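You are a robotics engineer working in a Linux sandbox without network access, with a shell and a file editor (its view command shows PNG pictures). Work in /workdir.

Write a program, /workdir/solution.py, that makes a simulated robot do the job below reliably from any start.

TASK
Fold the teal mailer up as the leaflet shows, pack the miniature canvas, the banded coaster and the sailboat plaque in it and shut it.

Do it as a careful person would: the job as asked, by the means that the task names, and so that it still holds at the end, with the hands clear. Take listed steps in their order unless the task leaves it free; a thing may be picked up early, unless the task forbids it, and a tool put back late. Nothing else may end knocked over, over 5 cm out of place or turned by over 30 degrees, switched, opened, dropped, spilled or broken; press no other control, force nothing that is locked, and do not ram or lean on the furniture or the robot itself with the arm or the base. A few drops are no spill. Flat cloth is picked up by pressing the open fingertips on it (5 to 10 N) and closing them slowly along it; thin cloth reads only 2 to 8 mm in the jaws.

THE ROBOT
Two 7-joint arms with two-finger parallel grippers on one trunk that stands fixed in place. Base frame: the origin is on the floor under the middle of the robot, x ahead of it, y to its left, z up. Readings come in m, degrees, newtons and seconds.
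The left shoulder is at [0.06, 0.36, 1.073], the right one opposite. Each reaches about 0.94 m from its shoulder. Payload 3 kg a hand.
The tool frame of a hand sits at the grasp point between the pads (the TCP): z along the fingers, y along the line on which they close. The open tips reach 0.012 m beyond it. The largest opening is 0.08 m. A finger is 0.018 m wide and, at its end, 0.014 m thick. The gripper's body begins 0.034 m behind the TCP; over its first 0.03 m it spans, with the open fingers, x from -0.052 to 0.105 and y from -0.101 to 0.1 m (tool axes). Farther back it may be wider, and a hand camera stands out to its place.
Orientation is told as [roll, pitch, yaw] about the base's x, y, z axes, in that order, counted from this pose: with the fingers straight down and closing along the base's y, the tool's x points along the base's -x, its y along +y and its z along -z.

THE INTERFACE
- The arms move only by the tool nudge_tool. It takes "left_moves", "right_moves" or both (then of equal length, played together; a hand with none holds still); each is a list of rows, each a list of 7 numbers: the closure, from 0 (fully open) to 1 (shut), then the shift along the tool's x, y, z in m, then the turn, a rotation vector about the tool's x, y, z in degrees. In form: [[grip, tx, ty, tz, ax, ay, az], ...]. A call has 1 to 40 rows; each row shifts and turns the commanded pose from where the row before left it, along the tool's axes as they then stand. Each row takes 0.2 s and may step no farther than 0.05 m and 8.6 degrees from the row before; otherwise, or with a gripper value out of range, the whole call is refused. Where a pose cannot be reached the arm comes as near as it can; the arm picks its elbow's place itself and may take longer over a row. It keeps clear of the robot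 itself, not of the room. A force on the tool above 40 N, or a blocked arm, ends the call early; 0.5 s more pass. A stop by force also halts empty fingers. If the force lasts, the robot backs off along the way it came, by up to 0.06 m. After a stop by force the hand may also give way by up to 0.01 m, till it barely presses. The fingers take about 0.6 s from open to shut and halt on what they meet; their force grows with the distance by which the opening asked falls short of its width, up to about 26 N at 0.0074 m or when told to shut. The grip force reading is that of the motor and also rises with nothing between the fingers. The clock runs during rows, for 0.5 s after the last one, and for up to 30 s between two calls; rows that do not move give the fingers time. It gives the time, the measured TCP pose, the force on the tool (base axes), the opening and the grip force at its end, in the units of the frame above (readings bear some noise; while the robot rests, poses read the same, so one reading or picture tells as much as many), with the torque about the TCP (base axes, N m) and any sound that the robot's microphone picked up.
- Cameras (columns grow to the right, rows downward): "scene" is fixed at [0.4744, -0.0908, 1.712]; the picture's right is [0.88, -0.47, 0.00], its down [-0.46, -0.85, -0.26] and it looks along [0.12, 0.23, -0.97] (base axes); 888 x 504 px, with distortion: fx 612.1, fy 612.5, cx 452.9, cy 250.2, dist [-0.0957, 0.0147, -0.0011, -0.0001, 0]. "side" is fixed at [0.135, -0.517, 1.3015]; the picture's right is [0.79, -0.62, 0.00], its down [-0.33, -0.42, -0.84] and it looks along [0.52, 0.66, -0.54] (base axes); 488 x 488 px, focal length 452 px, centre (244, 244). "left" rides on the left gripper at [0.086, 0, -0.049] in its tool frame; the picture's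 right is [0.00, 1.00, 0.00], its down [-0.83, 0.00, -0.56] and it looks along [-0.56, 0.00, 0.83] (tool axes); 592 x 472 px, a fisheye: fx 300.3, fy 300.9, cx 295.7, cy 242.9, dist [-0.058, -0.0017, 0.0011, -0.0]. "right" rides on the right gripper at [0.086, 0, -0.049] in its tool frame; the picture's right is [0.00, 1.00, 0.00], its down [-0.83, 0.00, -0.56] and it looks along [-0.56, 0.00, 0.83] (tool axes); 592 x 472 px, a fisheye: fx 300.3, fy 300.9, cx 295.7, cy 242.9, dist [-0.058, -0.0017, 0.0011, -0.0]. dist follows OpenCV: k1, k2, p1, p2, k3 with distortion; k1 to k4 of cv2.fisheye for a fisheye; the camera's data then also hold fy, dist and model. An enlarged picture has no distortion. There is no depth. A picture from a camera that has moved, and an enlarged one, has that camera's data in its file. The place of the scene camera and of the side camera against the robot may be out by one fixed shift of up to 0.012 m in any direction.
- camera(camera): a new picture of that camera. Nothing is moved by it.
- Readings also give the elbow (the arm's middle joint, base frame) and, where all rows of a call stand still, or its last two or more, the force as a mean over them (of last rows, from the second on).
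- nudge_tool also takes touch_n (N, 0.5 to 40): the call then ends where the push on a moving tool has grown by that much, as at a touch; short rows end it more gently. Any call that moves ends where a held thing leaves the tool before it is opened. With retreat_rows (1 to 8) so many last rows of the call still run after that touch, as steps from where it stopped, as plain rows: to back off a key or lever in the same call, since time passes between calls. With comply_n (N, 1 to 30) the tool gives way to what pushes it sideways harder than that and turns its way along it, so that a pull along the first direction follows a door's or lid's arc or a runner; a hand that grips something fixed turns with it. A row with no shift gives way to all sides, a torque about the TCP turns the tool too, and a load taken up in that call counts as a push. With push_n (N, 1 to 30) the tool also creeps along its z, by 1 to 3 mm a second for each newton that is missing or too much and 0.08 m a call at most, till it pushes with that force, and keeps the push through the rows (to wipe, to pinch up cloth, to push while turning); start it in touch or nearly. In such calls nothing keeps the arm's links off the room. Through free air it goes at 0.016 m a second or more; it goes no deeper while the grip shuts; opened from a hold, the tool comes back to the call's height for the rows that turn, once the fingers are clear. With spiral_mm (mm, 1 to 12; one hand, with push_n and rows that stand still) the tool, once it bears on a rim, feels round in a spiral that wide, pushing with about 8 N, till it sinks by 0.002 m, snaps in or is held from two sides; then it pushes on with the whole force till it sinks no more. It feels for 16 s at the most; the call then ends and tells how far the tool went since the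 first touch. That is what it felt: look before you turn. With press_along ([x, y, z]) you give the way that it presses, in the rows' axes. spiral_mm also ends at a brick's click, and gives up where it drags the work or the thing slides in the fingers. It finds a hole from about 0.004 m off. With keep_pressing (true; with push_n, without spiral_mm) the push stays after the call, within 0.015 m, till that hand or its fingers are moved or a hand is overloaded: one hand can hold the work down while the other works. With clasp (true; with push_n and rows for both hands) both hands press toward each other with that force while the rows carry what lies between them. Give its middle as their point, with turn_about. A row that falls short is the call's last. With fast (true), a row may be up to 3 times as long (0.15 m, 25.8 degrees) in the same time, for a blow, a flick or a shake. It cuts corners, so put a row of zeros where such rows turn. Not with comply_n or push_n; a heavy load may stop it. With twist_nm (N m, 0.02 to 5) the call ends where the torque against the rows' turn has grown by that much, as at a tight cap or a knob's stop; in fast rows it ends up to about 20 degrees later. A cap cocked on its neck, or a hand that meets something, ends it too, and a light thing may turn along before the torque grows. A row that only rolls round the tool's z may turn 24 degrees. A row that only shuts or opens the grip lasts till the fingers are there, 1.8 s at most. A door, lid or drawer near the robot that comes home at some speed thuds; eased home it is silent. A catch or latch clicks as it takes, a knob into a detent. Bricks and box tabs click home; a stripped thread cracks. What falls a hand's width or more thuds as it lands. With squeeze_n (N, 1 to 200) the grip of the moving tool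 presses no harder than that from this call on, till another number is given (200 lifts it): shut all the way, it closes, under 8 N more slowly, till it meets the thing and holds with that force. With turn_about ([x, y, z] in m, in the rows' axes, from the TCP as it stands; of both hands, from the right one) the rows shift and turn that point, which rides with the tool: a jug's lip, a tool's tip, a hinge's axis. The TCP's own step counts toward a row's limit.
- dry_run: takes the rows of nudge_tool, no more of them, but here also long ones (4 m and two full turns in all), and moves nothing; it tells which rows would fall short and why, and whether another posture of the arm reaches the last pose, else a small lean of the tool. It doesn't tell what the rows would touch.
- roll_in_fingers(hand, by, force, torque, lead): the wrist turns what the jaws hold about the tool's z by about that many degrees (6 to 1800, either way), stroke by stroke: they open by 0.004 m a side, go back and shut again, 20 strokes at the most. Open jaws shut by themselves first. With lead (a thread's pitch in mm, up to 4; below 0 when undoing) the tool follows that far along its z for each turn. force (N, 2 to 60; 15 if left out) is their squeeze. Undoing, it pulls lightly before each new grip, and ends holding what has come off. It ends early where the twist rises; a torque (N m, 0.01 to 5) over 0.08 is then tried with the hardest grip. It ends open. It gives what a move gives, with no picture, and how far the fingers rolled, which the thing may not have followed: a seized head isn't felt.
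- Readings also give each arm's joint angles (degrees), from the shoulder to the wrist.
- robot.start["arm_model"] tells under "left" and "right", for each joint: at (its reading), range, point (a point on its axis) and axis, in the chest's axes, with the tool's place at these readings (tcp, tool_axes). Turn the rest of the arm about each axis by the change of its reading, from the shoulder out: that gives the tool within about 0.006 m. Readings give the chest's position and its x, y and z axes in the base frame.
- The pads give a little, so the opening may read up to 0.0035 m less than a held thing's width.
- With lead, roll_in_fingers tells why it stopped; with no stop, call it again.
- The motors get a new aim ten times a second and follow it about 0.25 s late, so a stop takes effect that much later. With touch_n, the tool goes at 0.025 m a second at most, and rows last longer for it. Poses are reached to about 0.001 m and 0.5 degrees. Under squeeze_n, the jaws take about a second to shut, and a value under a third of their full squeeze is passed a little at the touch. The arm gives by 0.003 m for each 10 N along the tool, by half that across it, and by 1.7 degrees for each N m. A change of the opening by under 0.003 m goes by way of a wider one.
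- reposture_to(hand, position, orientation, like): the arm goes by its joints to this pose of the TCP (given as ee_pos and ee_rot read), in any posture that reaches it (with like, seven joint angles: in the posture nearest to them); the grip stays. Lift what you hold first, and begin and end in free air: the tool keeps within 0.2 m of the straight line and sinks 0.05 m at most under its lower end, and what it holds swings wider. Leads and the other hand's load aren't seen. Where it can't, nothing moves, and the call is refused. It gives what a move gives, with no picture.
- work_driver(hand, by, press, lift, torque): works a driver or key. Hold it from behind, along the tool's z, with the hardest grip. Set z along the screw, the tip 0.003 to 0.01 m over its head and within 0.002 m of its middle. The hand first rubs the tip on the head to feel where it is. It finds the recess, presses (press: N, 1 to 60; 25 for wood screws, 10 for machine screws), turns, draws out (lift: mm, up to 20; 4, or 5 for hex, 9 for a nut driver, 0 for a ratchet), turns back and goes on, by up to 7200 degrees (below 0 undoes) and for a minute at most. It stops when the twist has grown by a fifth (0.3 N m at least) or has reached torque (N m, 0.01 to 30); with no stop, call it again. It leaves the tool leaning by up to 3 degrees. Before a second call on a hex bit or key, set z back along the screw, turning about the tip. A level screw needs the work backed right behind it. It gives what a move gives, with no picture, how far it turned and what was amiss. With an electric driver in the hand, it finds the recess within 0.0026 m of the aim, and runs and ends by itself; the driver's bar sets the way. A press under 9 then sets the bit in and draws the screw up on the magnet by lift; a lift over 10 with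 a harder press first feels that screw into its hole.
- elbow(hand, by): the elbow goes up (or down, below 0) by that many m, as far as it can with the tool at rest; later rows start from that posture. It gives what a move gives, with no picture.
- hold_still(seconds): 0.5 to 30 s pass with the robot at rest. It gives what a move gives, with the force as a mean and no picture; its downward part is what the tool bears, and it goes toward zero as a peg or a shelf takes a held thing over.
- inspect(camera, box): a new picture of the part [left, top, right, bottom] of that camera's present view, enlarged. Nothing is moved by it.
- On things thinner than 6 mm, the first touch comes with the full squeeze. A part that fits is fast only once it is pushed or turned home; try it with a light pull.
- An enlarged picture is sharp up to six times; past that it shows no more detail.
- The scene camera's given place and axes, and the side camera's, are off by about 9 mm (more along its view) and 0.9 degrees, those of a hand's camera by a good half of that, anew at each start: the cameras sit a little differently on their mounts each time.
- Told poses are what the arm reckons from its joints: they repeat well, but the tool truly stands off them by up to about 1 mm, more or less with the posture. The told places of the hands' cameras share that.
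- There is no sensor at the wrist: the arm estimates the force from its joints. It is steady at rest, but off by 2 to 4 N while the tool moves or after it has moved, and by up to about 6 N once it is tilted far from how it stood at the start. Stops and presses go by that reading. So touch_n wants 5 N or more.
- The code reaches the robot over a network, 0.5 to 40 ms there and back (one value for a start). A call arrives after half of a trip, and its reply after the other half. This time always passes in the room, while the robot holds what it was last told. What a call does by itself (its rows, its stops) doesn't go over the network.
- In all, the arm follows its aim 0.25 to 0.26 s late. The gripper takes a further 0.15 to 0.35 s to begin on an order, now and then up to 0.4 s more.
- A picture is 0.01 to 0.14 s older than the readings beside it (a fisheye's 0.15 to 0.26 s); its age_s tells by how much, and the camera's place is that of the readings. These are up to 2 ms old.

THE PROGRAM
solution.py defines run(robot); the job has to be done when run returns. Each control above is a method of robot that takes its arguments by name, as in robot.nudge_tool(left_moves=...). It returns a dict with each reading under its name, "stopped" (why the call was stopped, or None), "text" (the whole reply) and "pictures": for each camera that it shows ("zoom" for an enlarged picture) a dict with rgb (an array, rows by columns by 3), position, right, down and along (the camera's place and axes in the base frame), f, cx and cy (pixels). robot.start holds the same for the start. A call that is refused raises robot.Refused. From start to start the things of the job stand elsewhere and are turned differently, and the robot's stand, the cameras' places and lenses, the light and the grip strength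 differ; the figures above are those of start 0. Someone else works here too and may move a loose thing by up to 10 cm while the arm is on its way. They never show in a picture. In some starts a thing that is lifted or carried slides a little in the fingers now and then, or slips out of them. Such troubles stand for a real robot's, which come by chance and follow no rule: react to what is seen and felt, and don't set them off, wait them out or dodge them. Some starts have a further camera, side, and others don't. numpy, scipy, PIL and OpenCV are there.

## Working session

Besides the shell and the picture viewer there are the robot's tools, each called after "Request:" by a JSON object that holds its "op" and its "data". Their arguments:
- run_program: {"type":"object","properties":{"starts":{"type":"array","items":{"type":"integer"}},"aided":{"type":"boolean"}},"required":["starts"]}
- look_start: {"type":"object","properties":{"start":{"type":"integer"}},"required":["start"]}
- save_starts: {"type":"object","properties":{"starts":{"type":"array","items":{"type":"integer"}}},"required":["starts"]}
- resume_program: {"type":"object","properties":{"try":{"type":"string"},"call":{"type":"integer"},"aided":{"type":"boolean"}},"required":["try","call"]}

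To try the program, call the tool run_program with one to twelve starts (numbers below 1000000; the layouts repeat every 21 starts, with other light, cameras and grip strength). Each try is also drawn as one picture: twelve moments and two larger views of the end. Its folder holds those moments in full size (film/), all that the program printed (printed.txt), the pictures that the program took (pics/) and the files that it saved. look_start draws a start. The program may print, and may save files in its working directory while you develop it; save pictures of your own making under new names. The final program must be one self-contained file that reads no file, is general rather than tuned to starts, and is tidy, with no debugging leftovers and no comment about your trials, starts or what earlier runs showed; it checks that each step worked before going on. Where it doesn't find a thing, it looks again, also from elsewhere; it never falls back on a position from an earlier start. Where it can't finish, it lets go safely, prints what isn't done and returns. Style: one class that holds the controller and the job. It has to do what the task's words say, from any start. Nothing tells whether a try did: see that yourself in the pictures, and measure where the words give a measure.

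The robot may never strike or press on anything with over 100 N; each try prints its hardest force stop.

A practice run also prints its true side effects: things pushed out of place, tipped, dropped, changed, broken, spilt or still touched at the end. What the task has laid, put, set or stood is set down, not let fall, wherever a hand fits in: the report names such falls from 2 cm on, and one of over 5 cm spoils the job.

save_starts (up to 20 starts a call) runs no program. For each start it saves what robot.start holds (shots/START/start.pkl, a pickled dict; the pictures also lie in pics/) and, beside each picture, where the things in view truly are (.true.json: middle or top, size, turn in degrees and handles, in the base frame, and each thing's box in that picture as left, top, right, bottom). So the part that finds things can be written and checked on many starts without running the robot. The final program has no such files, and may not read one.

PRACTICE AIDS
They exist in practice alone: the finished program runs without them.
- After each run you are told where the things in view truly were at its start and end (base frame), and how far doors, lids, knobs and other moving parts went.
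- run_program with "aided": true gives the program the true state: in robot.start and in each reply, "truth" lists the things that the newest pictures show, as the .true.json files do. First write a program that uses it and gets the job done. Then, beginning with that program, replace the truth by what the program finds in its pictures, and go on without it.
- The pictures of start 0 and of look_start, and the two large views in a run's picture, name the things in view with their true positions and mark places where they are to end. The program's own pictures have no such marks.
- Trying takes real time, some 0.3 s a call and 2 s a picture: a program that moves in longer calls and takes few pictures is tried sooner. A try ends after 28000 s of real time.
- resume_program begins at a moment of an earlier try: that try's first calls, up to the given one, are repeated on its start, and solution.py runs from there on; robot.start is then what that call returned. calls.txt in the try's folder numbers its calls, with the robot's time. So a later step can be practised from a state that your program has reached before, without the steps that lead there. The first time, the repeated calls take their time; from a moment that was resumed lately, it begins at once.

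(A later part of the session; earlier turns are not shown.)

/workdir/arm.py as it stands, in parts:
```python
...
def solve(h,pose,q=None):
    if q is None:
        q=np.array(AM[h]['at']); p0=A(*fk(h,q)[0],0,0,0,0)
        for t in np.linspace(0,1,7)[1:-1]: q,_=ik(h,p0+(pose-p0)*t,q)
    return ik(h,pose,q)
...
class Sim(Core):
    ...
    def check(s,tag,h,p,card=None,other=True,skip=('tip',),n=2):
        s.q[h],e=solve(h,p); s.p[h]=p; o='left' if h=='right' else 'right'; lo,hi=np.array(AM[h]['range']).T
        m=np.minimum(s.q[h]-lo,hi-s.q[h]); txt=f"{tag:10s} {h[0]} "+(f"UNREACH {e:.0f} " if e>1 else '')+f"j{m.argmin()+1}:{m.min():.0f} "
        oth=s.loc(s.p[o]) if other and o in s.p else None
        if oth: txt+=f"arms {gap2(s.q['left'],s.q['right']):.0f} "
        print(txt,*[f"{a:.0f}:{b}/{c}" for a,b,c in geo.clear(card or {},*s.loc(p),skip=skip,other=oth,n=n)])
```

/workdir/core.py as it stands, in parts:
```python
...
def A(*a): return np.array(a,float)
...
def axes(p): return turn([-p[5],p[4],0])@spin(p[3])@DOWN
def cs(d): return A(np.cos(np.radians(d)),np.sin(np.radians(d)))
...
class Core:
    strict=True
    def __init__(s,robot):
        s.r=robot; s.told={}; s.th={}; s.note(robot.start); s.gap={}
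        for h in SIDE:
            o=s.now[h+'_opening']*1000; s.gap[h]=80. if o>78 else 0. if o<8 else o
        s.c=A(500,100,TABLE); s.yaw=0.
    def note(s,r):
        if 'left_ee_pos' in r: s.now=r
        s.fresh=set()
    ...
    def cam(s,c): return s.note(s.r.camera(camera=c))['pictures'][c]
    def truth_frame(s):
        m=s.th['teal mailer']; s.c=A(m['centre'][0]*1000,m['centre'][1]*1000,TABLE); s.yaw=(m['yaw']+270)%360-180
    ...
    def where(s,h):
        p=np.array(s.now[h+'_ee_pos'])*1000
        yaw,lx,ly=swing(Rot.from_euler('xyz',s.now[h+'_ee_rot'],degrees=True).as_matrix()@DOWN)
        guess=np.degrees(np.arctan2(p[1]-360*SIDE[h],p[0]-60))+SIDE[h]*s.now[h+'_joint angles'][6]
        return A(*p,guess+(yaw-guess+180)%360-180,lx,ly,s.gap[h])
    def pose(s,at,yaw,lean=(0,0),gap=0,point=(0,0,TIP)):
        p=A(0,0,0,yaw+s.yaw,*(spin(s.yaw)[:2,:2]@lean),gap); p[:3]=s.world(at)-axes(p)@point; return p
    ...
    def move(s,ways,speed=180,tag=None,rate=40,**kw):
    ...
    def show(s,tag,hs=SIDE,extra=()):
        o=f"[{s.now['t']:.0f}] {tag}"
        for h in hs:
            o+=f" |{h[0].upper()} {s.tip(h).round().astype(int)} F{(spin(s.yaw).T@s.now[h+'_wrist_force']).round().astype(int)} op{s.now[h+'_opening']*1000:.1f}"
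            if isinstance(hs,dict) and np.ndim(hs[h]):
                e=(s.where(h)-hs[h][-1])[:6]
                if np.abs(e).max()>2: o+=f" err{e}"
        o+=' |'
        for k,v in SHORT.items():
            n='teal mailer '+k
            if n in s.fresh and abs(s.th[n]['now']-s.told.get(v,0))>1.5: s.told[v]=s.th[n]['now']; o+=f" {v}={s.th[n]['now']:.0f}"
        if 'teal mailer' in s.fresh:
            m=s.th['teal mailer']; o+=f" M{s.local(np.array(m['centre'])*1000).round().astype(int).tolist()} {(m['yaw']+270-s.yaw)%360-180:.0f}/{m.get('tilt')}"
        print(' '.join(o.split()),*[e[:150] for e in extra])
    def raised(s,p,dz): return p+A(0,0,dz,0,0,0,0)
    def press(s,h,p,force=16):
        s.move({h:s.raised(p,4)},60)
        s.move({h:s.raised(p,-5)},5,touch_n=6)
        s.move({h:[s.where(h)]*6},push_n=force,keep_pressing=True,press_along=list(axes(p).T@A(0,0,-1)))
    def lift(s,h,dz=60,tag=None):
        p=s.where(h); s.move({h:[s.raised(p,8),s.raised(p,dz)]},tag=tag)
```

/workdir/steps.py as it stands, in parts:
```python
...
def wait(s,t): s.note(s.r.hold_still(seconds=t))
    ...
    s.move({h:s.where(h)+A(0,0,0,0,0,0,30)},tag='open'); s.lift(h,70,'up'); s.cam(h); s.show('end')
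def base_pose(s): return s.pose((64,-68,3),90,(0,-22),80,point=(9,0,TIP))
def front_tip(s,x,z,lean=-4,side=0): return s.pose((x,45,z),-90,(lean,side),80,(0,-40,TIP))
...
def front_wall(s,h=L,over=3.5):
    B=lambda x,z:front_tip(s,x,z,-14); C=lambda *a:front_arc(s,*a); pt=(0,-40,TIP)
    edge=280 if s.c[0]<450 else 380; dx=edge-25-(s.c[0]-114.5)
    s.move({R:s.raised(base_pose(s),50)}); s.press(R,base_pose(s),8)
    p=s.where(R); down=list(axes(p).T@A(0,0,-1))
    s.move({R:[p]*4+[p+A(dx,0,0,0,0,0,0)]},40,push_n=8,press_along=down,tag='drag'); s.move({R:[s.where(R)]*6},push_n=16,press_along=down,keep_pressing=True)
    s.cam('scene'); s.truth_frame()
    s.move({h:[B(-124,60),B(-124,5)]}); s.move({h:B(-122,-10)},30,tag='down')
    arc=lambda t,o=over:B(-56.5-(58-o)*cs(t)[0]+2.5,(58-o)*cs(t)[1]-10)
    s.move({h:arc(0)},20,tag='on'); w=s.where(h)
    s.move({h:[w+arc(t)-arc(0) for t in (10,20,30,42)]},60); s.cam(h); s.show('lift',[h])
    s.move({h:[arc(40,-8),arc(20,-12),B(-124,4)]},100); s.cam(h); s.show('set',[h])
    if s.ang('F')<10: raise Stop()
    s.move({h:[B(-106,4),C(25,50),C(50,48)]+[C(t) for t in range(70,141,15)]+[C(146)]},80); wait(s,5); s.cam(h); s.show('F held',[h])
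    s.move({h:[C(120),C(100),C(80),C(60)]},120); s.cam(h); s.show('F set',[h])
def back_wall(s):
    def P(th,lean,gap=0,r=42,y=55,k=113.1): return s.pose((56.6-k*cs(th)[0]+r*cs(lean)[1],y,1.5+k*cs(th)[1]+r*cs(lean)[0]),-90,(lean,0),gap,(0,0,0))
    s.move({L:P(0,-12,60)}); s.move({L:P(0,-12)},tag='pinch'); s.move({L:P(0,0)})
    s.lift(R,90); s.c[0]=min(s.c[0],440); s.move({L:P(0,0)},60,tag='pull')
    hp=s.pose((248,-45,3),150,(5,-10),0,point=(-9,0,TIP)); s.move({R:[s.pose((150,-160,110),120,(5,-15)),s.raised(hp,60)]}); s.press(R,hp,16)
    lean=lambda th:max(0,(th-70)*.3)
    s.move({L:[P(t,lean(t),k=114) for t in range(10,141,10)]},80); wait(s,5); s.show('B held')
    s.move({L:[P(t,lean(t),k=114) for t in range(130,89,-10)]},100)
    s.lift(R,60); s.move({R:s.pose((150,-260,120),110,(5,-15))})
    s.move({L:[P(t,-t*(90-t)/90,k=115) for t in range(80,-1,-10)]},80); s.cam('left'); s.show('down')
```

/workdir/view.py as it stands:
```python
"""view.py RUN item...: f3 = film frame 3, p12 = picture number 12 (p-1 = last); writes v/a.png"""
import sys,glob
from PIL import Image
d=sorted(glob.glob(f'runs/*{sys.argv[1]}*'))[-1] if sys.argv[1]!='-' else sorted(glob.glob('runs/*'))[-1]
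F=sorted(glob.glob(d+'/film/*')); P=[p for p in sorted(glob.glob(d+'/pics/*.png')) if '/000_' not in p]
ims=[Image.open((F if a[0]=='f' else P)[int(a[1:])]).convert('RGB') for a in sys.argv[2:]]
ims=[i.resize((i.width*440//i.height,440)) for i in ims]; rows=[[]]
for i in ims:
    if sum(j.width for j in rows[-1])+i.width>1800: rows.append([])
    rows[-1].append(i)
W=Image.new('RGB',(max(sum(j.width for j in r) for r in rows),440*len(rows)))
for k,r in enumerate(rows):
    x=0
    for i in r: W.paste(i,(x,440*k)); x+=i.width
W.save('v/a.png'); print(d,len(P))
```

Request:
{"op": "run_program", "data": {"starts": [11], "aided": true}}

```text
start 11: the program ran to its end; ended at 46 s after 32 calls; force stops 0; side effects: mailer front is still touched; mailer flap is still touched; picture: runs/048_start11/film.png
truly, at the start (base frame, m): teal mailer middle [0.391, 0.138, 0.741], turned -91.0 degrees; miniature canvas middle [0.67, -0.128, 0.748], turned -156.0 degrees; teal mailer inside top [0.395, 0.138, 0.743], turned -91.0 degrees; banded coaster middle [0.64, -0.042, 0.748], turned 84.0 degrees; sailboat plaque middle [0.455, -0.146, 0.749], turned 91.0 degrees; teal mailer left back ear middle [0.478, 0.251, 0.741], turned to 0.0 degrees (shut 90.0, open 0.0); teal mailer left lid wing middle [0.564, 0.238, 0.741], turned to 0.0 degrees (shut 90.0, open 0.0); teal mailer left wall top middle [0.394, 0.293, 0.741], turned to 0.0 degrees (shut 90.0, open 0.0); teal mailer left outer wall middle [0.394, 0.261, 0.741], turned to -0.0 degrees (shut 90.0, open 0.0); teal mailer left inner wall middle [0.395, 0.325, 0.741], turned to 0.0 degrees (shut 90.0, open 0.0); teal mailer back wall middle [0.476, 0.136, 0.741], turned to -0.0 degrees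 (shut 90.0, open 0.0); teal mailer lid middle [0.56, 0.134, 0.741], turned to -0.0 degrees (shut 90.0, open 0.0); holed disc middle [0.535, 0.459, 0.75], turned -90.0 degrees; teal mailer tuck flap middle [0.64, 0.132, 0.741], turned to -0.0 degrees (shut 90.0, open 0.0); top knob middle [0.37, 0.464, 0.76], turned -90.0 degrees; teal mailer left front ear middle [0.309, 0.255, 0.741], turned to -0.0 degrees (shut 90.0, open 0.0)
truly, at the end (base frame, m): teal mailer middle [0.404, 0.14, 0.789], turned -98.0 degrees; miniature canvas middle [0.67, -0.128, 0.748], turned -156.0 degrees; teal mailer inside top [0.408, 0.14, 0.788], turned -98.0 degrees; banded coaster middle [0.64, -0.042, 0.748], turned 84.0 degrees; sailboat plaque middle [0.455, -0.146, 0.749], turned 91.0 degrees; teal mailer tuck flap middle [0.638, 0.109, 0.741], turned to -0.1 degrees (shut 90.0, open 0.0); teal mailer front wall middle [0.362, 0.146, 0.853], turned to 54.3 degrees (shut 90.0, open 0.0); teal mailer left front ear middle [0.377, 0.259, 0.852], turned to -0.0 degrees (shut 90.0, open 0.0); teal mailer lid middle [0.558, 0.12, 0.742], turned to 11.8 degrees (shut 90.0, open 0.0); teal mailer right lid wing middle [0.546, 0.017, 0.741], turned to 0.2 degrees (shut 90.0, open 0.0); teal mailer left outer wall middle [0.42, 0.262, 0.789], turned to 0.1 degrees (shut 90.0, open 0.0); teal mailer left wall top middle [0.424, 0.294, 0.789], turned to -0.0 degrees (shut 90.0, open 0.0); teal mailer left inner wall middle [0.428, 0.325, 0.789], turned to -0.0 degrees (shut 90.0, open 0.0); teal mailer right front ear middle [0.347, 0.032, 0.852], turned to 0.0 degrees (shut 90.0, open 0.0); teal mailer back wall middle [0.476, 0.131, 0.747], turned to 27.2 degrees (shut 90.0, open 0.0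); teal mailer left back ear middle [0.489, 0.245, 0.748], turned to 0.2 degrees (shut 90.0, open 0.0)
truly, parts that move: teal mailer left back ear turns from 90 (shut) to 0 (open) degrees: 0 at the start, 0 to 0.2 on the way, 0.2 at the end; teal mailer left lid wing turns from 90 (shut) to 0 (open) degrees: 0 at the start, 0 to 0 on the way, 0 at the end; teal mailer left wall top turns from 90 (shut) to 0 (open) degrees: 0 at the start, 0 to 0 on the way, -0 at the end; teal mailer left outer wall turns from 90 (shut) to 0 (open) degrees: -0 at the start, -0 to 0.1 on the way, 0.1 at the end; teal mailer left inner wall turns from 90 (shut) to 0 (open) degrees: 0 at the start, 0 to 0 on the way, -0 at the end; teal mailer back wall turns from 90 (shut) to 0 (open) degrees: -0 at the start, -0 to 27.2 on the way, 27.2 at the end; teal mailer lid turns from 90 (shut) to 0 (open) degrees: -0 at the start, -0 to 11.8 on the way, 11.8 at the end; teal mailer tuck flap turns from 90 (shut) to 0 (open) degrees: -0 at the start, -0.1 to -0 on the way, -0.1 at the end
[10] drag |R [ 45 -60 6] F[3 0 4] op80.1 err[ 2.3 -0.4 0. -0.2 -0.1 0. ] | M[-13, 2, 1] -1/0
[17] down |L [-84 44 0] F[-1 -2 0] op80.1 | M[0, 0, 1] 0/0
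[18] on |L [-72 45 -1] F[-8 1 -1] op80.1 err[-2.2 0.5 -0.3 -0.2 0.5 -0.1] | M[0, 0, 2] 0/0
[19] lift |L [-58 46 35] F[-8 2 -1] op80.1 | F=38 M[2, 0, 1] -1/0
[21] set |L [-81 43 15] F[ 1 -1 1] op80.1 | F=14 M[2, 0, 1] -1/0
[29] F held |L [ 9 47 43] F[-24 3 24] op80.1 | F=106 M[12, 0, 1] -6/0
[30] F set |L [-31 43 40] F[ 0 -1 0] op80.1 | F=61 M[9, 0, 1] -5/0
[33] pinch |L [-62 55 31] F[-1 1 1] op2.8 | F=78 M[0, 0, 1] 0/0
[36] pull |L [-57 54 32] F[-1 0 1] op2.8 | F=90 M[0, -1, 2] 0/0
[46] None |L [-24 57 115] F[-10 1 3] op2.8 err[-181.3 24.6 12.9 -0.2 -19.7 2.6] | F=54 B=27 lid=12 M[17, 2, 49] -1/39 left hand out of reach, approached as far as the arm can: row 10 (row 10: joint 5, 6 at its end (1 is at the shoulder); short by 0.006 m and 0.0 degre
STOPPED
```

```bash
cd /workdir; cat > t.py <<'E'
from arm import *
print(np.array(AM['left']['range']).T, np.array(AM['right']['range']).T)
for cx,cy in ((385,140),(440,140),(500,140),(440,60)):
  s=Sim((cx,cy),0)
  def P(th,lean,gap=0,r=42,y=55,k=113.1): return s.pose((56.6-k*cs(th)[0]+r*cs(lean)[1],y,1.5+k*cs(th)[1]+r*cs(lean)[0]),-90,(lean,0),gap,(0,0,0))
  q=None
  for t in (0,40,80,110,140):
    q,e=solve('left',P(t,max(0,(t-70)*.3)),q); print(cx,cy,t,q,round(e))
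E
python t.py; grep -o "out of reach.*" runs/048_start11/printed.txt; grep -n "joint" runs/048_start11/calls.txt | head -3
```

```text
[[-164.  -99. -164.    6. -164.  -33. -209.]
 [ 164.   99.  164.  174.  164.  179.  119.]] [[-164.  -99. -164.    6. -164.  -33. -209.]
 [ 164.   99.  164.  174.  164.  179.  119.]]
385 140 0 [ 30.6   9.2   0.4 168.9  -2.    1.9 -57. ] 0
385 140 40 [ 27.6  -7.2   1.8 167.4   0.7  19.7 -61.2] 0
385 140 80 [ 25.4  -4.8  -1.3 154.3   2.   33.3 -67.6] 0
385 140 110 [ 22.4   7.8  -2.4 136.9   6.   46.8 -74.6] 0
385 140 140 [ 18.6  23.   -1.6 119.4   7.9  58.  -78.3] 0
440 140 0 [ 24.9  12.8   1.4 160.8  -2.9   6.4 -60.9] 0
440 140 40 [ 22.6  -0.4   2.7 158.7   0.1  21.7 -64.8] 0
440 140 80 [ 21.    2.5   0.3 144.9   1.9  35.4 -70.3] 0
440 140 110 [ 18.4  15.   -0.5 126.3   4.9  50.3 -75.7] 0
440 140 140 [ 15.6  30.4  -0.1 106.9   6.2  63.1 -78.4] 0
500 140 0 [ 20.3  17.2   2.3 151.3  -3.4  11.5 -64.3] 0
500 140 40 [ 19.    6.6   2.8 148.7  -0.8  24.7 -67.5] 0
500 140 80 [ 17.6  10.3   1.2 133.9   1.2  38.6 -72.2] 0
500 140 110 [ 15.4  23.1   0.7 113.5   3.7  55.  -76.4] 0
500 140 140 [ 13.4  39.5   0.7  91.1   4.8  69.9 -78.4] 0
440 60 0 [ 33.3  16.2   2.9 153.4  -4.4  10.4 -49.6] 0
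440 60 40 [ 31.    4.8   3.8 151.4  -0.8  23.9 -54.4] 0
440 60 80 [ 28.6   7.3   1.4 138.3   2.2  37.  -61.8] 0
440 60 110 [ 25.2  19.1   0.4 120.    6.4  51.9 -68.9] 0
440 60 140 [ 21.7  34.2   0.6 100.4   8.2  65.1 -72.5] 0
out of reach, approached as far as the arm can: row 10 (row 10: joint 5, 6 at its end (1 is at the shoulder); short by 0.006 m and 0.0 degre
```

```bash
cd /workdir; python view.py 048 f9 f11
```

```text
runs/048_start11 8
```

View /workdir/v/a.png

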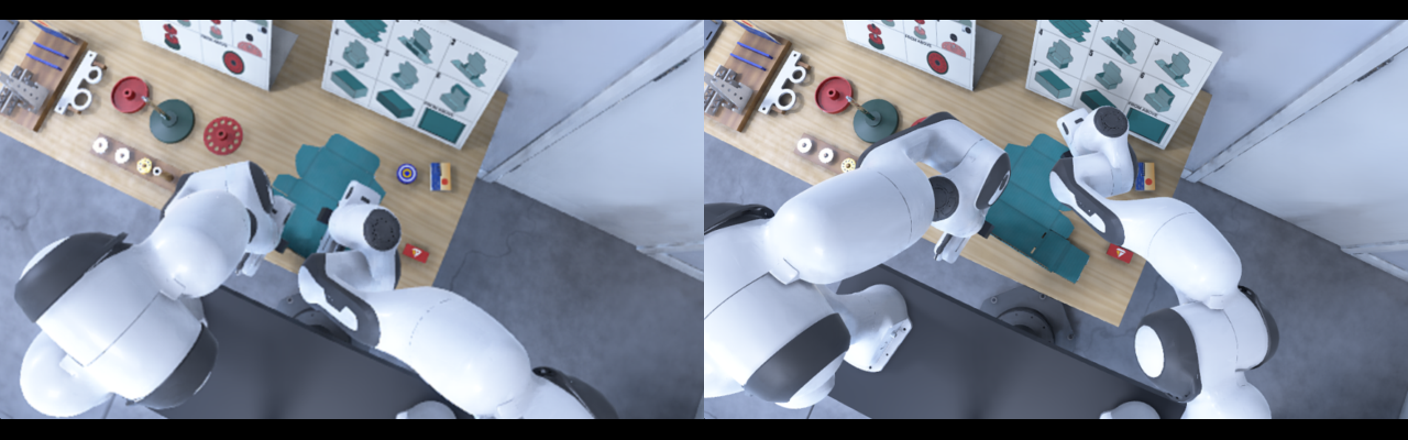

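```bash
cd /workdir
python - <<'E'
t=open('steps.py').read()
a=t.index('    s.move({h:[B(-124,60)'); b=t.index('def back_wall')
t=t[:a]+'''    s.move({h:[B(-124,60),B(-124,5)]}); s.move({h:B(-122,-8)},30,tag='down')
    arc=lambda t:B(-56.5-58*cs(t)[0]-1.5*cs(t)[1]+2+over*max(0,1-t/70),58*cs(t)[1]+1.5-1.5*cs(t)[0]-8)
    s.move({h:arc(0)},20,tag='on'); w=s.where(h)
    s.move({h:[w+arc(10)-arc(0)]+[arc(t) for t in range(20,101,10)]+[C(t,48) for t in (115,130,140,146)]},60); wait(s,5); s.cam(h); s.show('F held',[h])
    s.move({h:[C(120),C(100),C(80),C(60)]},120); s.cam(h); s.show('F set',[h])
'''+t[b:]
open('steps.py','w').write(t)
t=open('core.py').read()
t=t.replace("""            if isinstance(hs,dict) and""","""            if s.joints: o+=f" q{np.round(s.now[h+'_joint angles']).astype(int)}"
            if isinstance(hs,dict) and""").replace("strict=True","strict=True; joints=True")
open('core.py','w').write(t)
E
```

```text
(no output)
```

Request:
{"op": "run_program", "data": {"starts": [11], "aided": true}}

```text
start 11: the program ran to its end; ended at 22 s after 13 calls; force stops 1, the hardest at 40 N; side effects: mailer is still touched; mailer front is still touched; picture: runs/049_start11/film.png
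truly, at the start (base frame, m): teal mailer middle [0.391, 0.138, 0.741], turned -91.0 degrees; miniature canvas middle [0.67, -0.128, 0.748], turned -156.0 degrees; teal mailer inside top [0.395, 0.138, 0.743], turned -91.0 degrees; banded coaster middle [0.64, -0.042, 0.748], turned 84.0 degrees; sailboat plaque middle [0.455, -0.146, 0.749], turned 91.0 degrees; teal mailer left back ear middle [0.478, 0.251, 0.741], turned to 0.0 degrees (shut 90.0, open 0.0); teal mailer left lid wing middle [0.564, 0.238, 0.741], turned to 0.0 degrees (shut 90.0, open 0.0); teal mailer left wall top middle [0.394, 0.293, 0.741], turned to 0.0 degrees (shut 90.0, open 0.0); teal mailer left outer wall middle [0.394, 0.261, 0.741], turned to -0.0 degrees (shut 90.0, open 0.0); teal mailer left inner wall middle [0.395, 0.325, 0.741], turned to 0.0 degrees (shut 90.0, open 0.0); teal mailer back wall middle [0.476, 0.136, 0.741], turned to -0.0 degrees (shut 90.0, open 0.0); teal mailer lid middle [0.56, 0.134, 0.741], turned to -0.0 degrees (shut 90.0, open 0.0); holed disc middle [0.535, 0.459, 0.75], turned -90.0 degrees; teal mailer tuck flap middle [0.64, 0.132, 0.741], turned to -0.0 degrees (shut 90.0, open 0.0); top knob middle [0.37, 0.464, 0.76], turned -90.0 degrees; teal mailer left front ear middle [0.309, 0.255, 0.741], turned to -0.0 degrees (shut 90.0, open 0.0)
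truly, at the end (base frame, m): teal mailer middle [0.42, 0.133, 0.742], turned -104.0 degrees; miniature canvas middle [0.67, -0.128, 0.748], turned -156.0 degrees; teal mailer inside top [0.424, 0.132, 0.743], turned -104.0 degrees; banded coaster middle [0.64, -0.042, 0.748], turned 84.0 degrees; sailboat plaque middle [0.455, -0.146, 0.749], turned 91.0 degrees; teal mailer front wall middle [0.353, 0.15, 0.767], turned to 64.2 degrees (shut 90.0, open 0.0); teal mailer right outer wall middle [0.391, 0.014, 0.742], turned to 0.1 degrees (shut 90.0, open 0.0); teal mailer back wall middle [0.503, 0.113, 0.741], turned to 0.1 degrees (shut 90.0, open 0.0); teal mailer right back ear middle [0.474, 0.002, 0.742], turned to 0.2 degrees (shut 90.0, open 0.0); teal mailer left front ear middle [0.381, 0.261, 0.767], turned to 0.0 degrees (shut 90.0, open 0.0); teal mailer right wall top middle [0.383, -0.017, 0.742], turned to 0.0 degrees (shut 90.0, open 0.0); teal mailer left outer wall middle [0.45, 0.252, 0.742], turned to 0.0 degrees (shut 90.0, open 0.0); teal mailer right front ear middle [0.326, 0.038, 0.767], turned to 0.0 degrees (shut 90.0, open 0.0); teal mailer left wall top middle [0.457, 0.284, 0.742], turned to 0.0 degrees (shut 90.0, open 0.0); teal mailer right inner wall middle [0.375, -0.048, 0.742], turned to 0.0 degrees (shut 90.0, open 0.0); teal mailer right lid wing middle [0.561, -0.008, 0.742], turned to 0.1 degrees (shut 90.0, open 0.0)
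truly, parts that move: teal mailer left back ear turns from 90 (shut) to 0 (open) degrees: 0 at the start, 0 to 0 on the way, 0 at the end; teal mailer left lid wing turns from 90 (shut) to 0 (open) degrees: 0 at the start, 0 to 0 on the way, 0 at the end; teal mailer left wall top turns from 90 (shut) to 0 (open) degrees: 0 at the start, 0 to 0 on the way, 0 at the end; teal mailer left outer wall turns from 90 (shut) to 0 (open) degrees: -0 at the start, -0 to -0 on the way, 0 at the end; teal mailer left inner wall turns from 90 (shut) to 0 (open) degrees: 0 at the start, 0 to 0 on the way, 0 at the end; teal mailer back wall turns from 90 (shut) to 0 (open) degrees: -0 at the start, -0 to 0.1 on the way, 0.1 at the end; teal mailer lid turns from 90 (shut) to 0 (open) degrees: -0 at the start, -0 to -0 on the way, 0 at the end; teal mailer tuck flap turns from 90 (shut) to 0 (open) degrees: -0 at the start, -0 to -0 on the way, -0 at the end
[10] drag |R [ 45 -60 6] F[ 2 -1 7] op79.5 q[ 20 40 27 129 13 0 -62] | M[-12, 2, 1] -1/0
[17] down |L [-83 46 2] F[-1 -2 0] op80.1 q[ 30 18 -2 155 -135 8 71] | M[0, 0, 1] 0/0
[18] on |L [-73 45 1] F[-8 2 -1] op80.1 q[ 29 19 -2 153 -136 7 71] err[-2.3 0.5 -0.6 -0.1 0.4 0.3] | M[0, 0, 1] 0/0
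[22] None |L [ 8 48 49] F[-1 0 -1] op80.1 q[ 16 17 -3 146 -122 -8 44] err[-13.4 2.8 10.9 -0.4 1.3 -0. ] | F=64 M[41, -6, 2] -12/0 stopped in row 16 (right hand): the force on the tool passed its limit at 40 N (the readings are from after the stop); the commanded pose is now the m
STOPPED
```

```bash
cd /workdir
python - <<'E'
t=open('steps.py').read()
a=t.index('def base_pose')
t=t[:a]+'''def base_pose(s,k): return s.pose((94,68*k,3),-90*k,(0,22*k),80,point=(9,0,TIP))
def front_wall(s,k=-1,over=3.5):
    h,o=HAND[k],HAND[-k]
    B=lambda x,z,side=0:s.pose((x,45*k,z),-90*k,(-14,side*k),80,(0,-40*k,TIP))
    C=lambda t,r=48:B(-56.5-r*cs(t)[0]-1.5*cs(t)[1],1.5+r*cs(t)[1]-1.5*cs(t)[0],5)
    edge=280 if s.c[0]<450 else 380; dx=edge-25-(s.c[0]-114.5); hp=base_pose(s,-k)
    s.move({o:s.raised(hp,50)}); s.press(o,hp,8)
    p=s.where(o); down=list(axes(p).T@A(0,0,-1))
    s.move({o:[p]*4+[p+A(dx,0,0,0,0,0,0)]},40,push_n=8,press_along=down,tag='drag'); s.move({o:[s.where(o)]*6},push_n=16,press_along=down,keep_pressing=True)
    s.cam('scene'); s.truth_frame()
    s.move({h:[B(-124,60),B(-124,5)]}); s.move({h:B(-122,-8)},30,tag='down')
    arc=lambda t:B(-56.5-58*cs(t)[0]-1.5*cs(t)[1]+2+over*max(0,1-t/70),58*cs(t)[1]+1.5-1.5*cs(t)[0]-8,t/20)
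    s.move({h:arc(0)},20,tag='on'); w=s.where(h)
    s.move({h:[w+arc(10)-arc(0)]+[arc(t) for t in range(20,101,10)]+[C(t) for t in (115,130,140,146)]},60); wait(s,5); s.cam(h); s.show('F held',[h])
    s.move({h:[C(120),C(100),C(80),C(60)]},120); s.cam(h); s.show('F set',[h])
def back_wall(s,k=-1):
    h,o=HAND[k],HAND[-k]
    def P(th,lean,gap=0,r=42,y=55,d=113.1): return s.pose((56.6-d*cs(th)[0]+r*cs(lean)[1],y*k,1.5+d*cs(th)[1]+r*cs(lean)[0]),-90*k,(lean,0),gap,(0,0,0))
    s.move({h:P(0,-12,60)}); s.move({h:P(0,-12)},tag='pinch'); s.move({h:P(0,0)})
    s.lift(o,90); s.c[0]=min(s.c[0],450); s.move({h:P(0,0)},60,tag='pull')
    hp=s.pose((248,-45*k,3),150*k,(5,-10*k),0,point=(-9,0,TIP)); s.move({o:[s.pose((150,-160*k,110),120*k,(5,-15*k)),s.raised(hp,60)]},tag='over'); s.press(o,hp,16)
    lean=lambda th:max(0,(th-70)*.3)
    s.move({h:[P(t,lean(t),d=114) for t in range(10,141,10)]},80); wait(s,5); s.show('B held')
    s.move({h:[P(t,lean(t),d=114) for t in range(130,89,-10)]},100)
    s.lift(o,60); s.move({o:s.pose((150,-260*k,120),110*k,(5,-15*k))})
    s.move({h:[P(t,-t*(90-t)/90,d=115) for t in range(80,-1,-10)]},80); s.cam(h); s.cam('scene'); s.show('down')
'''
open('steps.py','w').write(t)
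E
cat > t.py <<'E'
from arm import *
import steps
k=-1
for cx,cy in ((370,140),(450,140)):
  s=Sim((cx,cy),0)
  def P(th,lean,gap=0,r=42,y=55,d=113.1): return s.pose((56.6-d*cs(th)[0]+r*cs(lean)[1],y*k,1.5+d*cs(th)[1]+r*cs(lean)[0]),-90*k,(lean,0),gap,(0,0,0))
  s.check('base','left',steps.base_pose(s,1)); print(s.q['left'])
  s.check('pad','right',s.pose((-120,-45,-8),90,(-14,0),80,(0,40,TIP))); print(s.q['right'])
  for yaw in (-150,-90,-30):
    s.check('pin','left',s.pose((248,45,3),yaw,(5,10),0,point=(-9,0,TIP))); print(s.q['left'])
    s.check('140','right',P(140,21)); print(s.q['right'])
E
python t.py
```

```text
base       l j4:31  10:cam/table 17:neck+/lid
[   3.1   25.    18.3  143.2   67.6   14.2 -136.8]
pad        r j4:41 arms 90  5:neck+/table 16:neck+/F
[ 66.4  30.4  -4.7 132.9 -44.9  14.3  15.9]
pin        l j2:59 arms 173  13:neck-/tuck 16:neck-/table
[   2.6   39.8   12.2  113.7    6.1   30.  -143.1]
140        r j2:57 arms -5  14:bulge/other bulge 16:body/other bulge
[ 33.7  41.5   7.8  88.8   9.   66.4 -54.4]
pin        l j4:58 arms -4  13:neck+/tuck 16:neck-/tuck
[  5.5  38.5   9.2 115.5  10.5  29.4 -86.4]
140        r j2:57 arms -4  51:small/other bulge 55:body/other small
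[ 33.7  41.5   7.8  88.8   9.   66.4 -54.4]
pin        l j4:57 arms -10  6:bulge/other small 8:body/other body
[  9.1  37.4   6.5 116.9  14.5  29.  -28.6]
140        r j2:57 arms -10  7:small/other bulge 8:body/other body
[ 33.7  41.5   7.8  88.8   9.   66.4 -54.4]
base       l j4:41  10:cam/table 17:neck+/lid
[  -3.    31.4   19.3  132.6   43.7   16.8 -118.8]
pad        r j4:47 arms 95  5:neck+/table 16:neck+/F
[ 60.2  33.8  -5.5 127.  -37.2  14.2   1.7]
pin        l j2:49 arms 165  13:neck-/tuck 16:neck-/table
[   2.8   49.6   11.2   93.9    3.4   40.2 -142.3]
140        r j2:44 arms -3  14:bulge/other bulge 16:body/other bulge
[ 31.4  55.    7.1  64.4   6.6  78.  -56. ]
pin        l j2:51 arms -2  13:neck+/tuck 16:neck-/tuck
[  5.2  48.    8.2  96.2   7.4  39.3 -85. ]
140        r j2:44 arms -2  51:small/other bulge 55:body/other small
[ 31.4  55.    7.1  64.4   6.6  78.  -56. ]
pin        l j2:52 arms -7  6:bulge/other small 8:body/other body
[  8.3  46.7   5.4  98.   11.1  38.7 -26.8]
140        r j2:44 arms -7  7:small/other bulge 8:body/other body
[ 31.4  55.    7.1  64.4   6.6  78.  -56. ]
```

```bash
cd /workdir; sed -i 's/hp=s.pose((248,-45\*k,3),150\*k,(5,-10\*k),0,point=(-9,0,TIP))/hp=s.pose((244,-50*k,3),90*k,(0,-20*k),0,point=(9,0,TIP))/; s/r=42,y=55,d=113.1/r=42,y=62,d=113.1/; s/110),120\*k/110),90*k/; s/120),110\*k/120),90*k/' steps.py; grep -n "hp=" steps.py | tail -1
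```

```text
103:    hp=s.pose((244,-50*k,3),90*k,(0,-20*k),0,point=(9,0,TIP)); s.move({o:[s.pose((150,-160*k,110),90*k,(5,-15*k)),s.raised(hp,60)]},tag='over'); s.press(o,hp,16)
```

Request:
{"op": "run_program", "data": {"starts": [11,29], "aided": true}}

```text
start 11: the program ran to its end; ended at 46 s after 28 calls; force stops 0; side effects: mailer front is still touched; mailer flap is still touched; picture: runs/050_start11/film.png
truly, at the start (base frame, m): teal mailer middle [0.391, 0.138, 0.741], turned -91.0 degrees; miniature canvas middle [0.67, -0.128, 0.748], turned -156.0 degrees; teal mailer inside top [0.395, 0.138, 0.743], turned -91.0 degrees; banded coaster middle [0.64, -0.042, 0.748], turned 84.0 degrees; sailboat plaque middle [0.455, -0.146, 0.749], turned 91.0 degrees; teal mailer left back ear middle [0.478, 0.251, 0.741], turned to 0.0 degrees (shut 90.0, open 0.0); teal mailer left lid wing middle [0.564, 0.238, 0.741], turned to 0.0 degrees (shut 90.0, open 0.0); teal mailer left wall top middle [0.394, 0.293, 0.741], turned to 0.0 degrees (shut 90.0, open 0.0); teal mailer left outer wall middle [0.394, 0.261, 0.741], turned to -0.0 degrees (shut 90.0, open 0.0); teal mailer left inner wall middle [0.395, 0.325, 0.741], turned to 0.0 degrees (shut 90.0, open 0.0); teal mailer back wall middle [0.476, 0.136, 0.741], turned to -0.0 degrees (shut 90.0, open 0.0); teal mailer lid middle [0.56, 0.134, 0.741], turned to -0.0 degrees (shut 90.0, open 0.0); holed disc middle [0.535, 0.459, 0.75], turned -90.0 degrees; teal mailer tuck flap middle [0.64, 0.132, 0.741], turned to -0.0 degrees (shut 90.0, open 0.0); top knob middle [0.37, 0.464, 0.76], turned -90.0 degrees; teal mailer left front ear middle [0.309, 0.255, 0.741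], turned to -0.0 degrees (shut 90.0, open 0.0)
truly, at the end (base frame, m): teal mailer middle [0.444, 0.136, 0.799], turned -89.0 degrees; miniature canvas middle [0.67, -0.128, 0.748], turned -156.0 degrees; teal mailer inside top [0.446, 0.136, 0.795], turned -89.0 degrees; banded coaster middle [0.64, -0.042, 0.748], turned 84.0 degrees; sailboat plaque middle [0.455, -0.146, 0.749], turned 91.0 degrees; teal mailer tuck flap middle [0.638, 0.14, 0.741], turned to 0.0 degrees (shut 90.0, open 0.0); teal mailer right front ear middle [0.451, 0.021, 0.883], turned to -0.4 degrees (shut 90.0, open 0.0); teal mailer front wall middle [0.449, 0.136, 0.884], turned to 8.7 degrees (shut 90.0, open 0.0); teal mailer lid middle [0.557, 0.138, 0.741], turned to 1.3 degrees (shut 90.0, open 0.0); teal mailer left lid wing middle [0.556, 0.241, 0.742], turned to 0.2 degrees (shut 90.0, open 0.0); teal mailer right outer wall middle [0.447, 0.014, 0.799], turned to 0.0 degrees (shut 90.0, open 0.0); teal mailer right wall top middle [0.447, -0.019, 0.799], turned to -0.0 degrees (shut 90.0, open 0.0); teal mailer right inner wall middle [0.448, -0.051, 0.799], turned to -0.0 degrees (shut 90.0, open 0.0); teal mailer right back ear middle [0.474, 0.022, 0.742], turned to 0.1 degrees (shut 90.0, open 0.0); teal mailer back wall middle [0.474, 0.137, 0.742], turned to 88.7 degrees (shut 90.0, open 0.0); teal mailer right lid wing middle [0.56, 0.035, 0.742], turned to 0.0 degrees (shut 90.0, open 0.0)
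truly, parts that move: teal mailer left back ear turns from 90 (shut) to 0 (open) degrees: 0 at the start, 0 to 0.1 on the way, 0.1 at the end; teal mailer left lid wing turns from 90 (shut) to 0 (open) degrees: 0 at the start, 0 to 0.2 on the way, 0.2 at the end; teal mailer left wall top turns from 90 (shut) to 0 (open) degrees: 0 at the start, 0 to 0 on the way, -0 at the end; teal mailer left outer wall turns from 90 (shut) to 0 (open) degrees: -0 at the start, -0 to 0.1 on the way, 0.1 at the end; teal mailer left inner wall turns from 90 (shut) to 0 (open) degrees: 0 at the start, 0 to 0 on the way, -0 at the end; teal mailer back wall turns from 90 (shut) to 0 (open) degrees: -0 at the start, -0 to 88.7 on the way, 88.7 at the end; teal mailer lid turns from 90 (shut) to 0 (open) degrees: -0 at the start, -0 to 1.4 on the way, 1.3 at the end; teal mailer tuck flap turns from 90 (shut) to 0 (open) degrees: -0 at the start, -0 to -0 on the way, 0 at the end
[10] drag |L [74 60 6] F[3 0 8] op79.8 q[ 4 25 17 143 66 15 -136] err[ 2.1 0.6 0.1 0.1 -0.1 0. ] | M[-11, -1, 1] 1/0
[16] down |R [-83 -46 2] F[-1 0 0] op80.1 q[ 47 32 12 131 -61 21 25] | M[0, 0, 1] 0/0
[18] on |R [-73 -45 1] F[-7 -1 1] op80.1 q[ 46 32 13 130 -60 21 23] err[-2.3 0.5 -0.5 0.4 0.3 0. ] | M[0, 0, 2] 0/0
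[27] F held |R [ 22 -45 42] F[-5 -1 5] op80.1 q[ 35 30 14 127 -54 17 8] | F=140 eRF=-10 M[4, -1, 1] 2/0
[28] F set |R [-42 -46 50] F[-1 0 1] op80.1 q[ 41 25 13 133 -58 17 18] | F=81 eRF=-0 M[4, -1, 1] 1/0
[31] pinch |R [-62 -62 30] F[-2 -1 1] op2.5 q[ 40 27 16 134 -54 20 13] | F=78 M[0, 0, 1] 0/0
[34] pull |R [-57 -62 31] F[-1 1 0] op2.5 q[ 26 30 28 132 -34 25 -8] | F=90 M[0, -1, 2] 0/0
[36] over |L [244 41 66] F[-3 1 -1] op0.0 q[ 7 30 8 119 32 30 -103] | M[0, -1, 2] 0/0
[46] None |R [ 65 -63 145] F[-4 -1 2] op2.5 q[ 10 28 38 114 -15 50 -34] err[-91.9 -2.3 43. 0.3 -13.4 0.1] | F=9 B=89 M[60, -1, 59] 0/90 right hand out of reach, approached as far as the arm can: row 19 (row 19: the arm would meet the other arm; short by 0.004 m and 1.0 degrees)
STOPPED

start 29: the program ran to its end; ended at 48 s after 28 calls; force stops 0; side effects: mailer front is still touched; mailer flap is still touched; picture: runs/050_start29/film.png
truly, at the start (base frame, m): teal mailer middle [0.504, 0.18, 0.741], turned -89.0 degrees; miniature canvas middle [0.714, -0.089, 0.748], turned -118.0 degrees; teal mailer inside top [0.508, 0.181, 0.743], turned -89.0 degrees; banded coaster middle [0.514, -0.156, 0.748], turned 57.0 degrees; sailboat plaque middle [0.439, -0.141, 0.749], turned -77.0 degrees; teal mailer left back ear middle [0.586, 0.297, 0.741], turned to 0.0 degrees (shut 90.0, open 0.0); teal mailer left outer wall middle [0.502, 0.303, 0.741], turned to -0.0 degrees (shut 90.0, open 0.0); teal mailer left wall top middle [0.501, 0.335, 0.741], turned to 0.0 degrees (shut 90.0, open 0.0); teal mailer left inner wall middle [0.501, 0.367, 0.741], turned to 0.0 degrees (shut 90.0, open 0.0); teal mailer back wall middle [0.589, 0.182, 0.741], turned to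 -0.0 degrees (shut 90.0, open 0.0); teal mailer left front ear middle [0.418, 0.294, 0.741], turned to -0.0 degrees (shut 90.0, open 0.0); teal mailer left lid wing middle [0.672, 0.286, 0.741], turned to 0.0 degrees (shut 90.0, open 0.0); top knob middle [0.47, 0.464, 0.76], turned -90.0 degrees; teal mailer lid middle [0.673, 0.183, 0.741], turned to -0.0 degrees (shut 90.0, open 0.0); teal mailer front wall middle [0.418, 0.179, 0.741], turned to 0.0 degrees (shut 90.0, open 0.0); holed disc middle [0.635, 0.459, 0.75], turned -90.0 degrees
truly, at the end (base frame, m): teal mailer middle [0.522, 0.186, 0.797], turned -83.0 degrees; miniature canvas middle [0.714, -0.089, 0.748], turned -118.0 degrees; teal mailer inside top [0.523, 0.186, 0.793], turned -83.0 degrees; banded coaster middle [0.514, -0.156, 0.748], turned 57.0 degrees; sailboat plaque middle [0.439, -0.141, 0.749], turned -77.0 degrees; teal mailer tuck flap middle [0.701, 0.206, 0.741], turned to -0.0 degrees (shut 90.0, open 0.0); teal mailer right front ear middle [0.553, 0.074, 0.879], turned to -1.1 degrees (shut 90.0, open 0.0); teal mailer front wall middle [0.541, 0.188, 0.88], turned to -1.6 degrees (shut 90.0, open 0.0); teal mailer lid middle [0.622, 0.197, 0.741], turned to 0.7 degrees (shut 90.0, open 0.0); teal mailer left lid wing middle [0.611, 0.3, 0.742], turned to 0.1 degrees (shut 90.0, open 0.0); teal mailer right outer wall middle [0.536, 0.064, 0.797], turned to 0.1 degrees (shut 90.0, open 0.0); teal mailer right wall top middle [0.54, 0.032, 0.797], turned to -0.0 degrees (shut 90.0, open 0.0); teal mailer right inner wall middle [0.544, 0.0, 0.797], turned to -0.0 degrees (shut 90.0, open 0.0); teal mailer right back ear middle [0.55, 0.073, 0.742], turned to 0.2 degrees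 (shut 90.0, open 0.0); teal mailer back wall middle [0.538, 0.187, 0.742], turned to 102.6 degrees (shut 90.0, open 0.0); teal mailer right lid wing middle [0.634, 0.095, 0.742], turned to 0.1 degrees (shut 90.0, open 0.0)
truly, parts that move: teal mailer left back ear turns from 90 (shut) to 0 (open) degrees: 0 at the start, 0 to 0.1 on the way, 0.1 at the end; teal mailer left outer wall turns from 90 (shut) to 0 (open) degrees: -0 at the start, -0 to 0.1 on the way, 0.1 at the end; teal mailer left wall top turns from 90 (shut) to 0 (open) degrees: 0 at the start, 0 to 0 on the way, -0 at the end; teal mailer left inner wall turns from 90 (shut) to 0 (open) degrees: 0 at the start, 0 to 0 on the way, -0 at the end; teal mailer back wall turns from 90 (shut) to 0 (open) degrees: -0 at the start, -0 to 102.6 on the way, 102.6 at the end; teal mailer left front ear turns from 90 (shut) to 0 (open) degrees: -0 at the start, -1.1 to -0 on the way, -1.1 at the end; teal mailer left lid wing turns from 90 (shut) to 0 (open) degrees: 0 at the start, 0 to 0.1 on the way, 0.1 at the end; teal mailer lid turns from 90 (shut) to 0 (open) degrees: -0 at the start, -0 to 0.7 on the way, 0.7 at the end
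[10] drag |L [61 62 6] F[1 3 7] op79.7 q[ -11 33 21 131 36 18 -117] | M[-16, 0, 1] 1/0
[17] down |R [-83 -44 2] F[0 1 0] op80.0 q[ 45 39 9 116 -47 23 3] | M[0, 0, 1] 0/0
[18] on |R [-73 -46 1] F[-7 0 0] op80.0 q[ 44 40 10 114 -46 23 1] err[-2.9 -1. -0.8 0. 0.3 0.2] | M[0, 0, 1] 1/0
[27] F held |R [ 24 -44 43] F[-1 0 7] op80.0 q[ 33 42 14 106 -39 24 -14] | F=136 eRF=-3 M[7, -2, 1] 4/0
[29] F set |R [-42 -47 49] F[0 0 0] op80.0 q[ 38 35 12 116 -43 20 -6] | F=79 eRF=-1 M[7, -2, 1] 4/0
[31] pinch |R [-63 -62 31] F[0 1 0] op2.9 q[ 36 36 14 117 -42 24 -11] | M[0, 0, 1] 0/0
[35] pull |R [-57 -62 31] F[0 0 1] op2.9 q[ 28 37 25 118 -29 31 -22] | F=90 M[0, 0, 1] 0/0
[37] over |L [244 41 66] F[-1 0 1] op0.0 q[ -6 36 14 109 21 34 -96] | M[0, 0, 2] 0/0
[48] None |R [ 92 -61 141] F[-4 1 3] op2.9 q[ 21 46 30 82 -16 66 -44] err[-64.3 -6.2 39.6 0.2 -10.2 -0.8] | F=-2 B=103 M[72, 0, 57] 1/103 right hand out of reach, approached as far as the arm can: row 22 (row 22: the arm would meet the other arm; short by 0.01 m and 1.0 degrees)
STOPPED
```

```bash
cd /workdir
python - <<'E'
t=open('core.py').read()
t=t.replace("    def raised(s,p,dz)","""    def dry(s,ways):
        rows={}
        for h,w in ways.items():
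            w=[s.where(h)]+list(w); rows[h+'_moves']=[[float(v) for v in (np.clip(1-q[6]/80,0,1),*(axes(p).T@(q-p)[:3]/1000),*Rot.from_matrix(axes(p).T@axes(q)).as_rotvec(degrees=True))] for p,q in zip(w,w[1:])]
        return s.r.dry_run(**rows)['text']
    def raised(s,p,dz)""")
open('core.py','w').write(t)
E
cat runs/050_start11/calls.txt | tail -14
cat > solution.py <<'E'
import sys; sys.path.insert(0,'/workdir')
from steps import *
@guarded
def run(s):
    s.cam('scene'); s.cam('right'); s.truth_frame(); k=-1; h,o=R,L
    def P(th,lean,side,gap=0,r=42,y=62,d=113.1): return s.pose((56.6-d*cs(th)[0]+r*cs(lean)[1],y*k,1.5+d*cs(th)[1]+r*cs(lean)[0]),-90*k,(lean,side*k),gap,(0,0,0))
    lean=lambda th:max(0,(th-70)*.3)
    for cx in (380,450):
      s.c[0]=cx
      for name,hp in (('tuck25',s.pose((244,50,3),-90,(0,25),0)),('wing',s.pose((200,100,3),-180,(10,12),0)),('wing0',s.pose((200,100,3),0,(25,12),0))):
        for side in (0,17):
            w=[P(0,0,side)]*3+[P(t,lean(t),side) for t in range(20,141,20)]
            a=s.raised(hp,80); m=a.copy(); m[3]=(m[3]+s.where(o)[3])/2
            print(cx,name,side,s.dry({h:w,o:[m,a]+[hp]*(len(w)-2)})[:230].replace('\n',' '))
E
```

```text
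15 28.1 s nudge_tool
16 28.1 s camera
17 28.2 s camera
18 29.4 s nudge_tool
19 30.6 s nudge_tool
20 31.5 s nudge_tool
21 32.9 s nudge_tool
22 33.5 s nudge_tool
23 35.9 s nudge_tool
24 37.4 s nudge_tool
25 39.5 s nudge_tool
26 41.2 s nudge_tool
27 45.5 s nudge_tool
28 45.5 s camera
```

Request:
{"op": "resume_program", "data": {"try": "050_start11", "call": 22, "aided": true}}

```text
start 11: the program ran to its end; ended at 34 s after 14 calls; force stops 0; side effects: mailer front is still touched; picture: runs/051_start11/film.png
truly, at the start (base frame, m): teal mailer middle [0.391, 0.138, 0.741], turned -91.0 degrees; miniature canvas middle [0.67, -0.128, 0.748], turned -156.0 degrees; teal mailer inside top [0.395, 0.138, 0.743], turned -91.0 degrees; banded coaster middle [0.64, -0.042, 0.748], turned 84.0 degrees; sailboat plaque middle [0.455, -0.146, 0.749], turned 91.0 degrees; teal mailer left back ear middle [0.478, 0.251, 0.741], turned to 0.0 degrees (shut 90.0, open 0.0); teal mailer left lid wing middle [0.564, 0.238, 0.741], turned to 0.0 degrees (shut 90.0, open 0.0); teal mailer left wall top middle [0.394, 0.293, 0.741], turned to 0.0 degrees (shut 90.0, open 0.0); teal mailer left outer wall middle [0.394, 0.261, 0.741], turned to -0.0 degrees (shut 90.0, open 0.0); teal mailer left inner wall middle [0.395, 0.325, 0.741], turned to 0.0 degrees (shut 90.0, open 0.0); teal mailer back wall middle [0.476, 0.136, 0.741], turned to -0.0 degrees (shut 90.0, open 0.0); teal mailer lid middle [0.56, 0.134, 0.741], turned to -0.0 degrees (shut 90.0, open 0.0); holed disc middle [0.535, 0.459, 0.75], turned -90.0 degrees; teal mailer tuck flap middle [0.64, 0.132, 0.741], turned to -0.0 degrees (shut 90.0, open 0.0); top knob middle [0.37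, 0.464, 0.76], turned -90.0 degrees; teal mailer left front ear middle [0.309, 0.255, 0.741], turned to -0.0 degrees (shut 90.0, open 0.0)
truly, at the end (base frame, m): teal mailer middle [0.384, 0.135, 0.742], turned -89.0 degrees; miniature canvas middle [0.67, -0.128, 0.748], turned -156.0 degrees; teal mailer inside top [0.388, 0.135, 0.743], turned -89.0 degrees; banded coaster middle [0.64, -0.042, 0.748], turned 84.0 degrees; sailboat plaque middle [0.455, -0.146, 0.749], turned 91.0 degrees; teal mailer right front ear middle [0.329, 0.019, 0.77], turned to -0.4 degrees (shut 90.0, open 0.0); teal mailer front wall middle [0.327, 0.134, 0.77], turned to 89.7 degrees (shut 90.0, open 0.0); teal mailer right outer wall middle [0.386, 0.013, 0.742], turned to 0.0 degrees (shut 90.0, open 0.0); teal mailer left back ear middle [0.466, 0.252, 0.742], turned to 0.1 degrees (shut 90.0, open 0.0); teal mailer right wall top middle [0.387, -0.02, 0.742], turned to 0.0 degrees (shut 90.0, open 0.0); teal mailer back wall middle [0.469, 0.137, 0.742], turned to 0.1 degrees (shut 90.0, open 0.0); teal mailer left lid wing middle [0.552, 0.242, 0.742], turned to 0.1 degrees (shut 90.0, open 0.0); teal mailer left outer wall middle [0.381, 0.258, 0.742], turned to 0.1 degrees (shut 90.0, open 0.0); teal mailer right inner wall middle [0.387, -0.051, 0.742], turned to -0.0 degrees (shut 90.0, open 0.0); teal mailer lid middle [0.553, 0.138, 0.742], turned to -0.0 degrees (shut 90.0, open 0.0); teal mailer right back ear middle [0.47, 0.022, 0.742], turned to 0.1 degrees (shut 90.0, open 0.0)
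truly, parts that move: teal mailer left back ear turns from 90 (shut) to 0 (open) degrees: 0 at the start, 0 to 0.1 on the way, 0.1 at the end; teal mailer left lid wing turns from 90 (shut) to 0 (open) degrees: 0 at the start, 0 to 0.1 on the way, 0.1 at the end; teal mailer left wall top turns from 90 (shut) to 0 (open) degrees: 0 at the start, 0 to 0 on the way, -0 at the end; teal mailer left outer wall turns from 90 (shut) to 0 (open) degrees: -0 at the start, -0 to 0.1 on the way, 0.1 at the end; teal mailer left inner wall turns from 90 (shut) to 0 (open) degrees: 0 at the start, 0 to 0 on the way, -0 at the end; teal mailer back wall turns from 90 (shut) to 0 (open) degrees: -0 at the start, -0 to 0.1 on the way, 0.1 at the end; teal mailer lid turns from 90 (shut) to 0 (open) degrees: -0 at the start, -0 to -0 on the way, -0 at the end; teal mailer tuck flap turns from 90 (shut) to 0 (open) degrees: -0 at the start, -0 to -0 on the way, 0 at the end
380 tuck25 0 every row is in reach
380 tuck25 17 every row is in reach
380 wing 0 every row is in reach
380 wing 17 every row is in reach
380 wing0 0 every row is in reach
380 wing0 17 every row is in reach
450 tuck25 0 every row is in reach
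450 tuck25 17 every row is in reach
450 wing 0 every row is in reach
450 wing 17 every row is in reach
450 wing0 0 every row is in reach
450 wing0 17 every row is in reach
```

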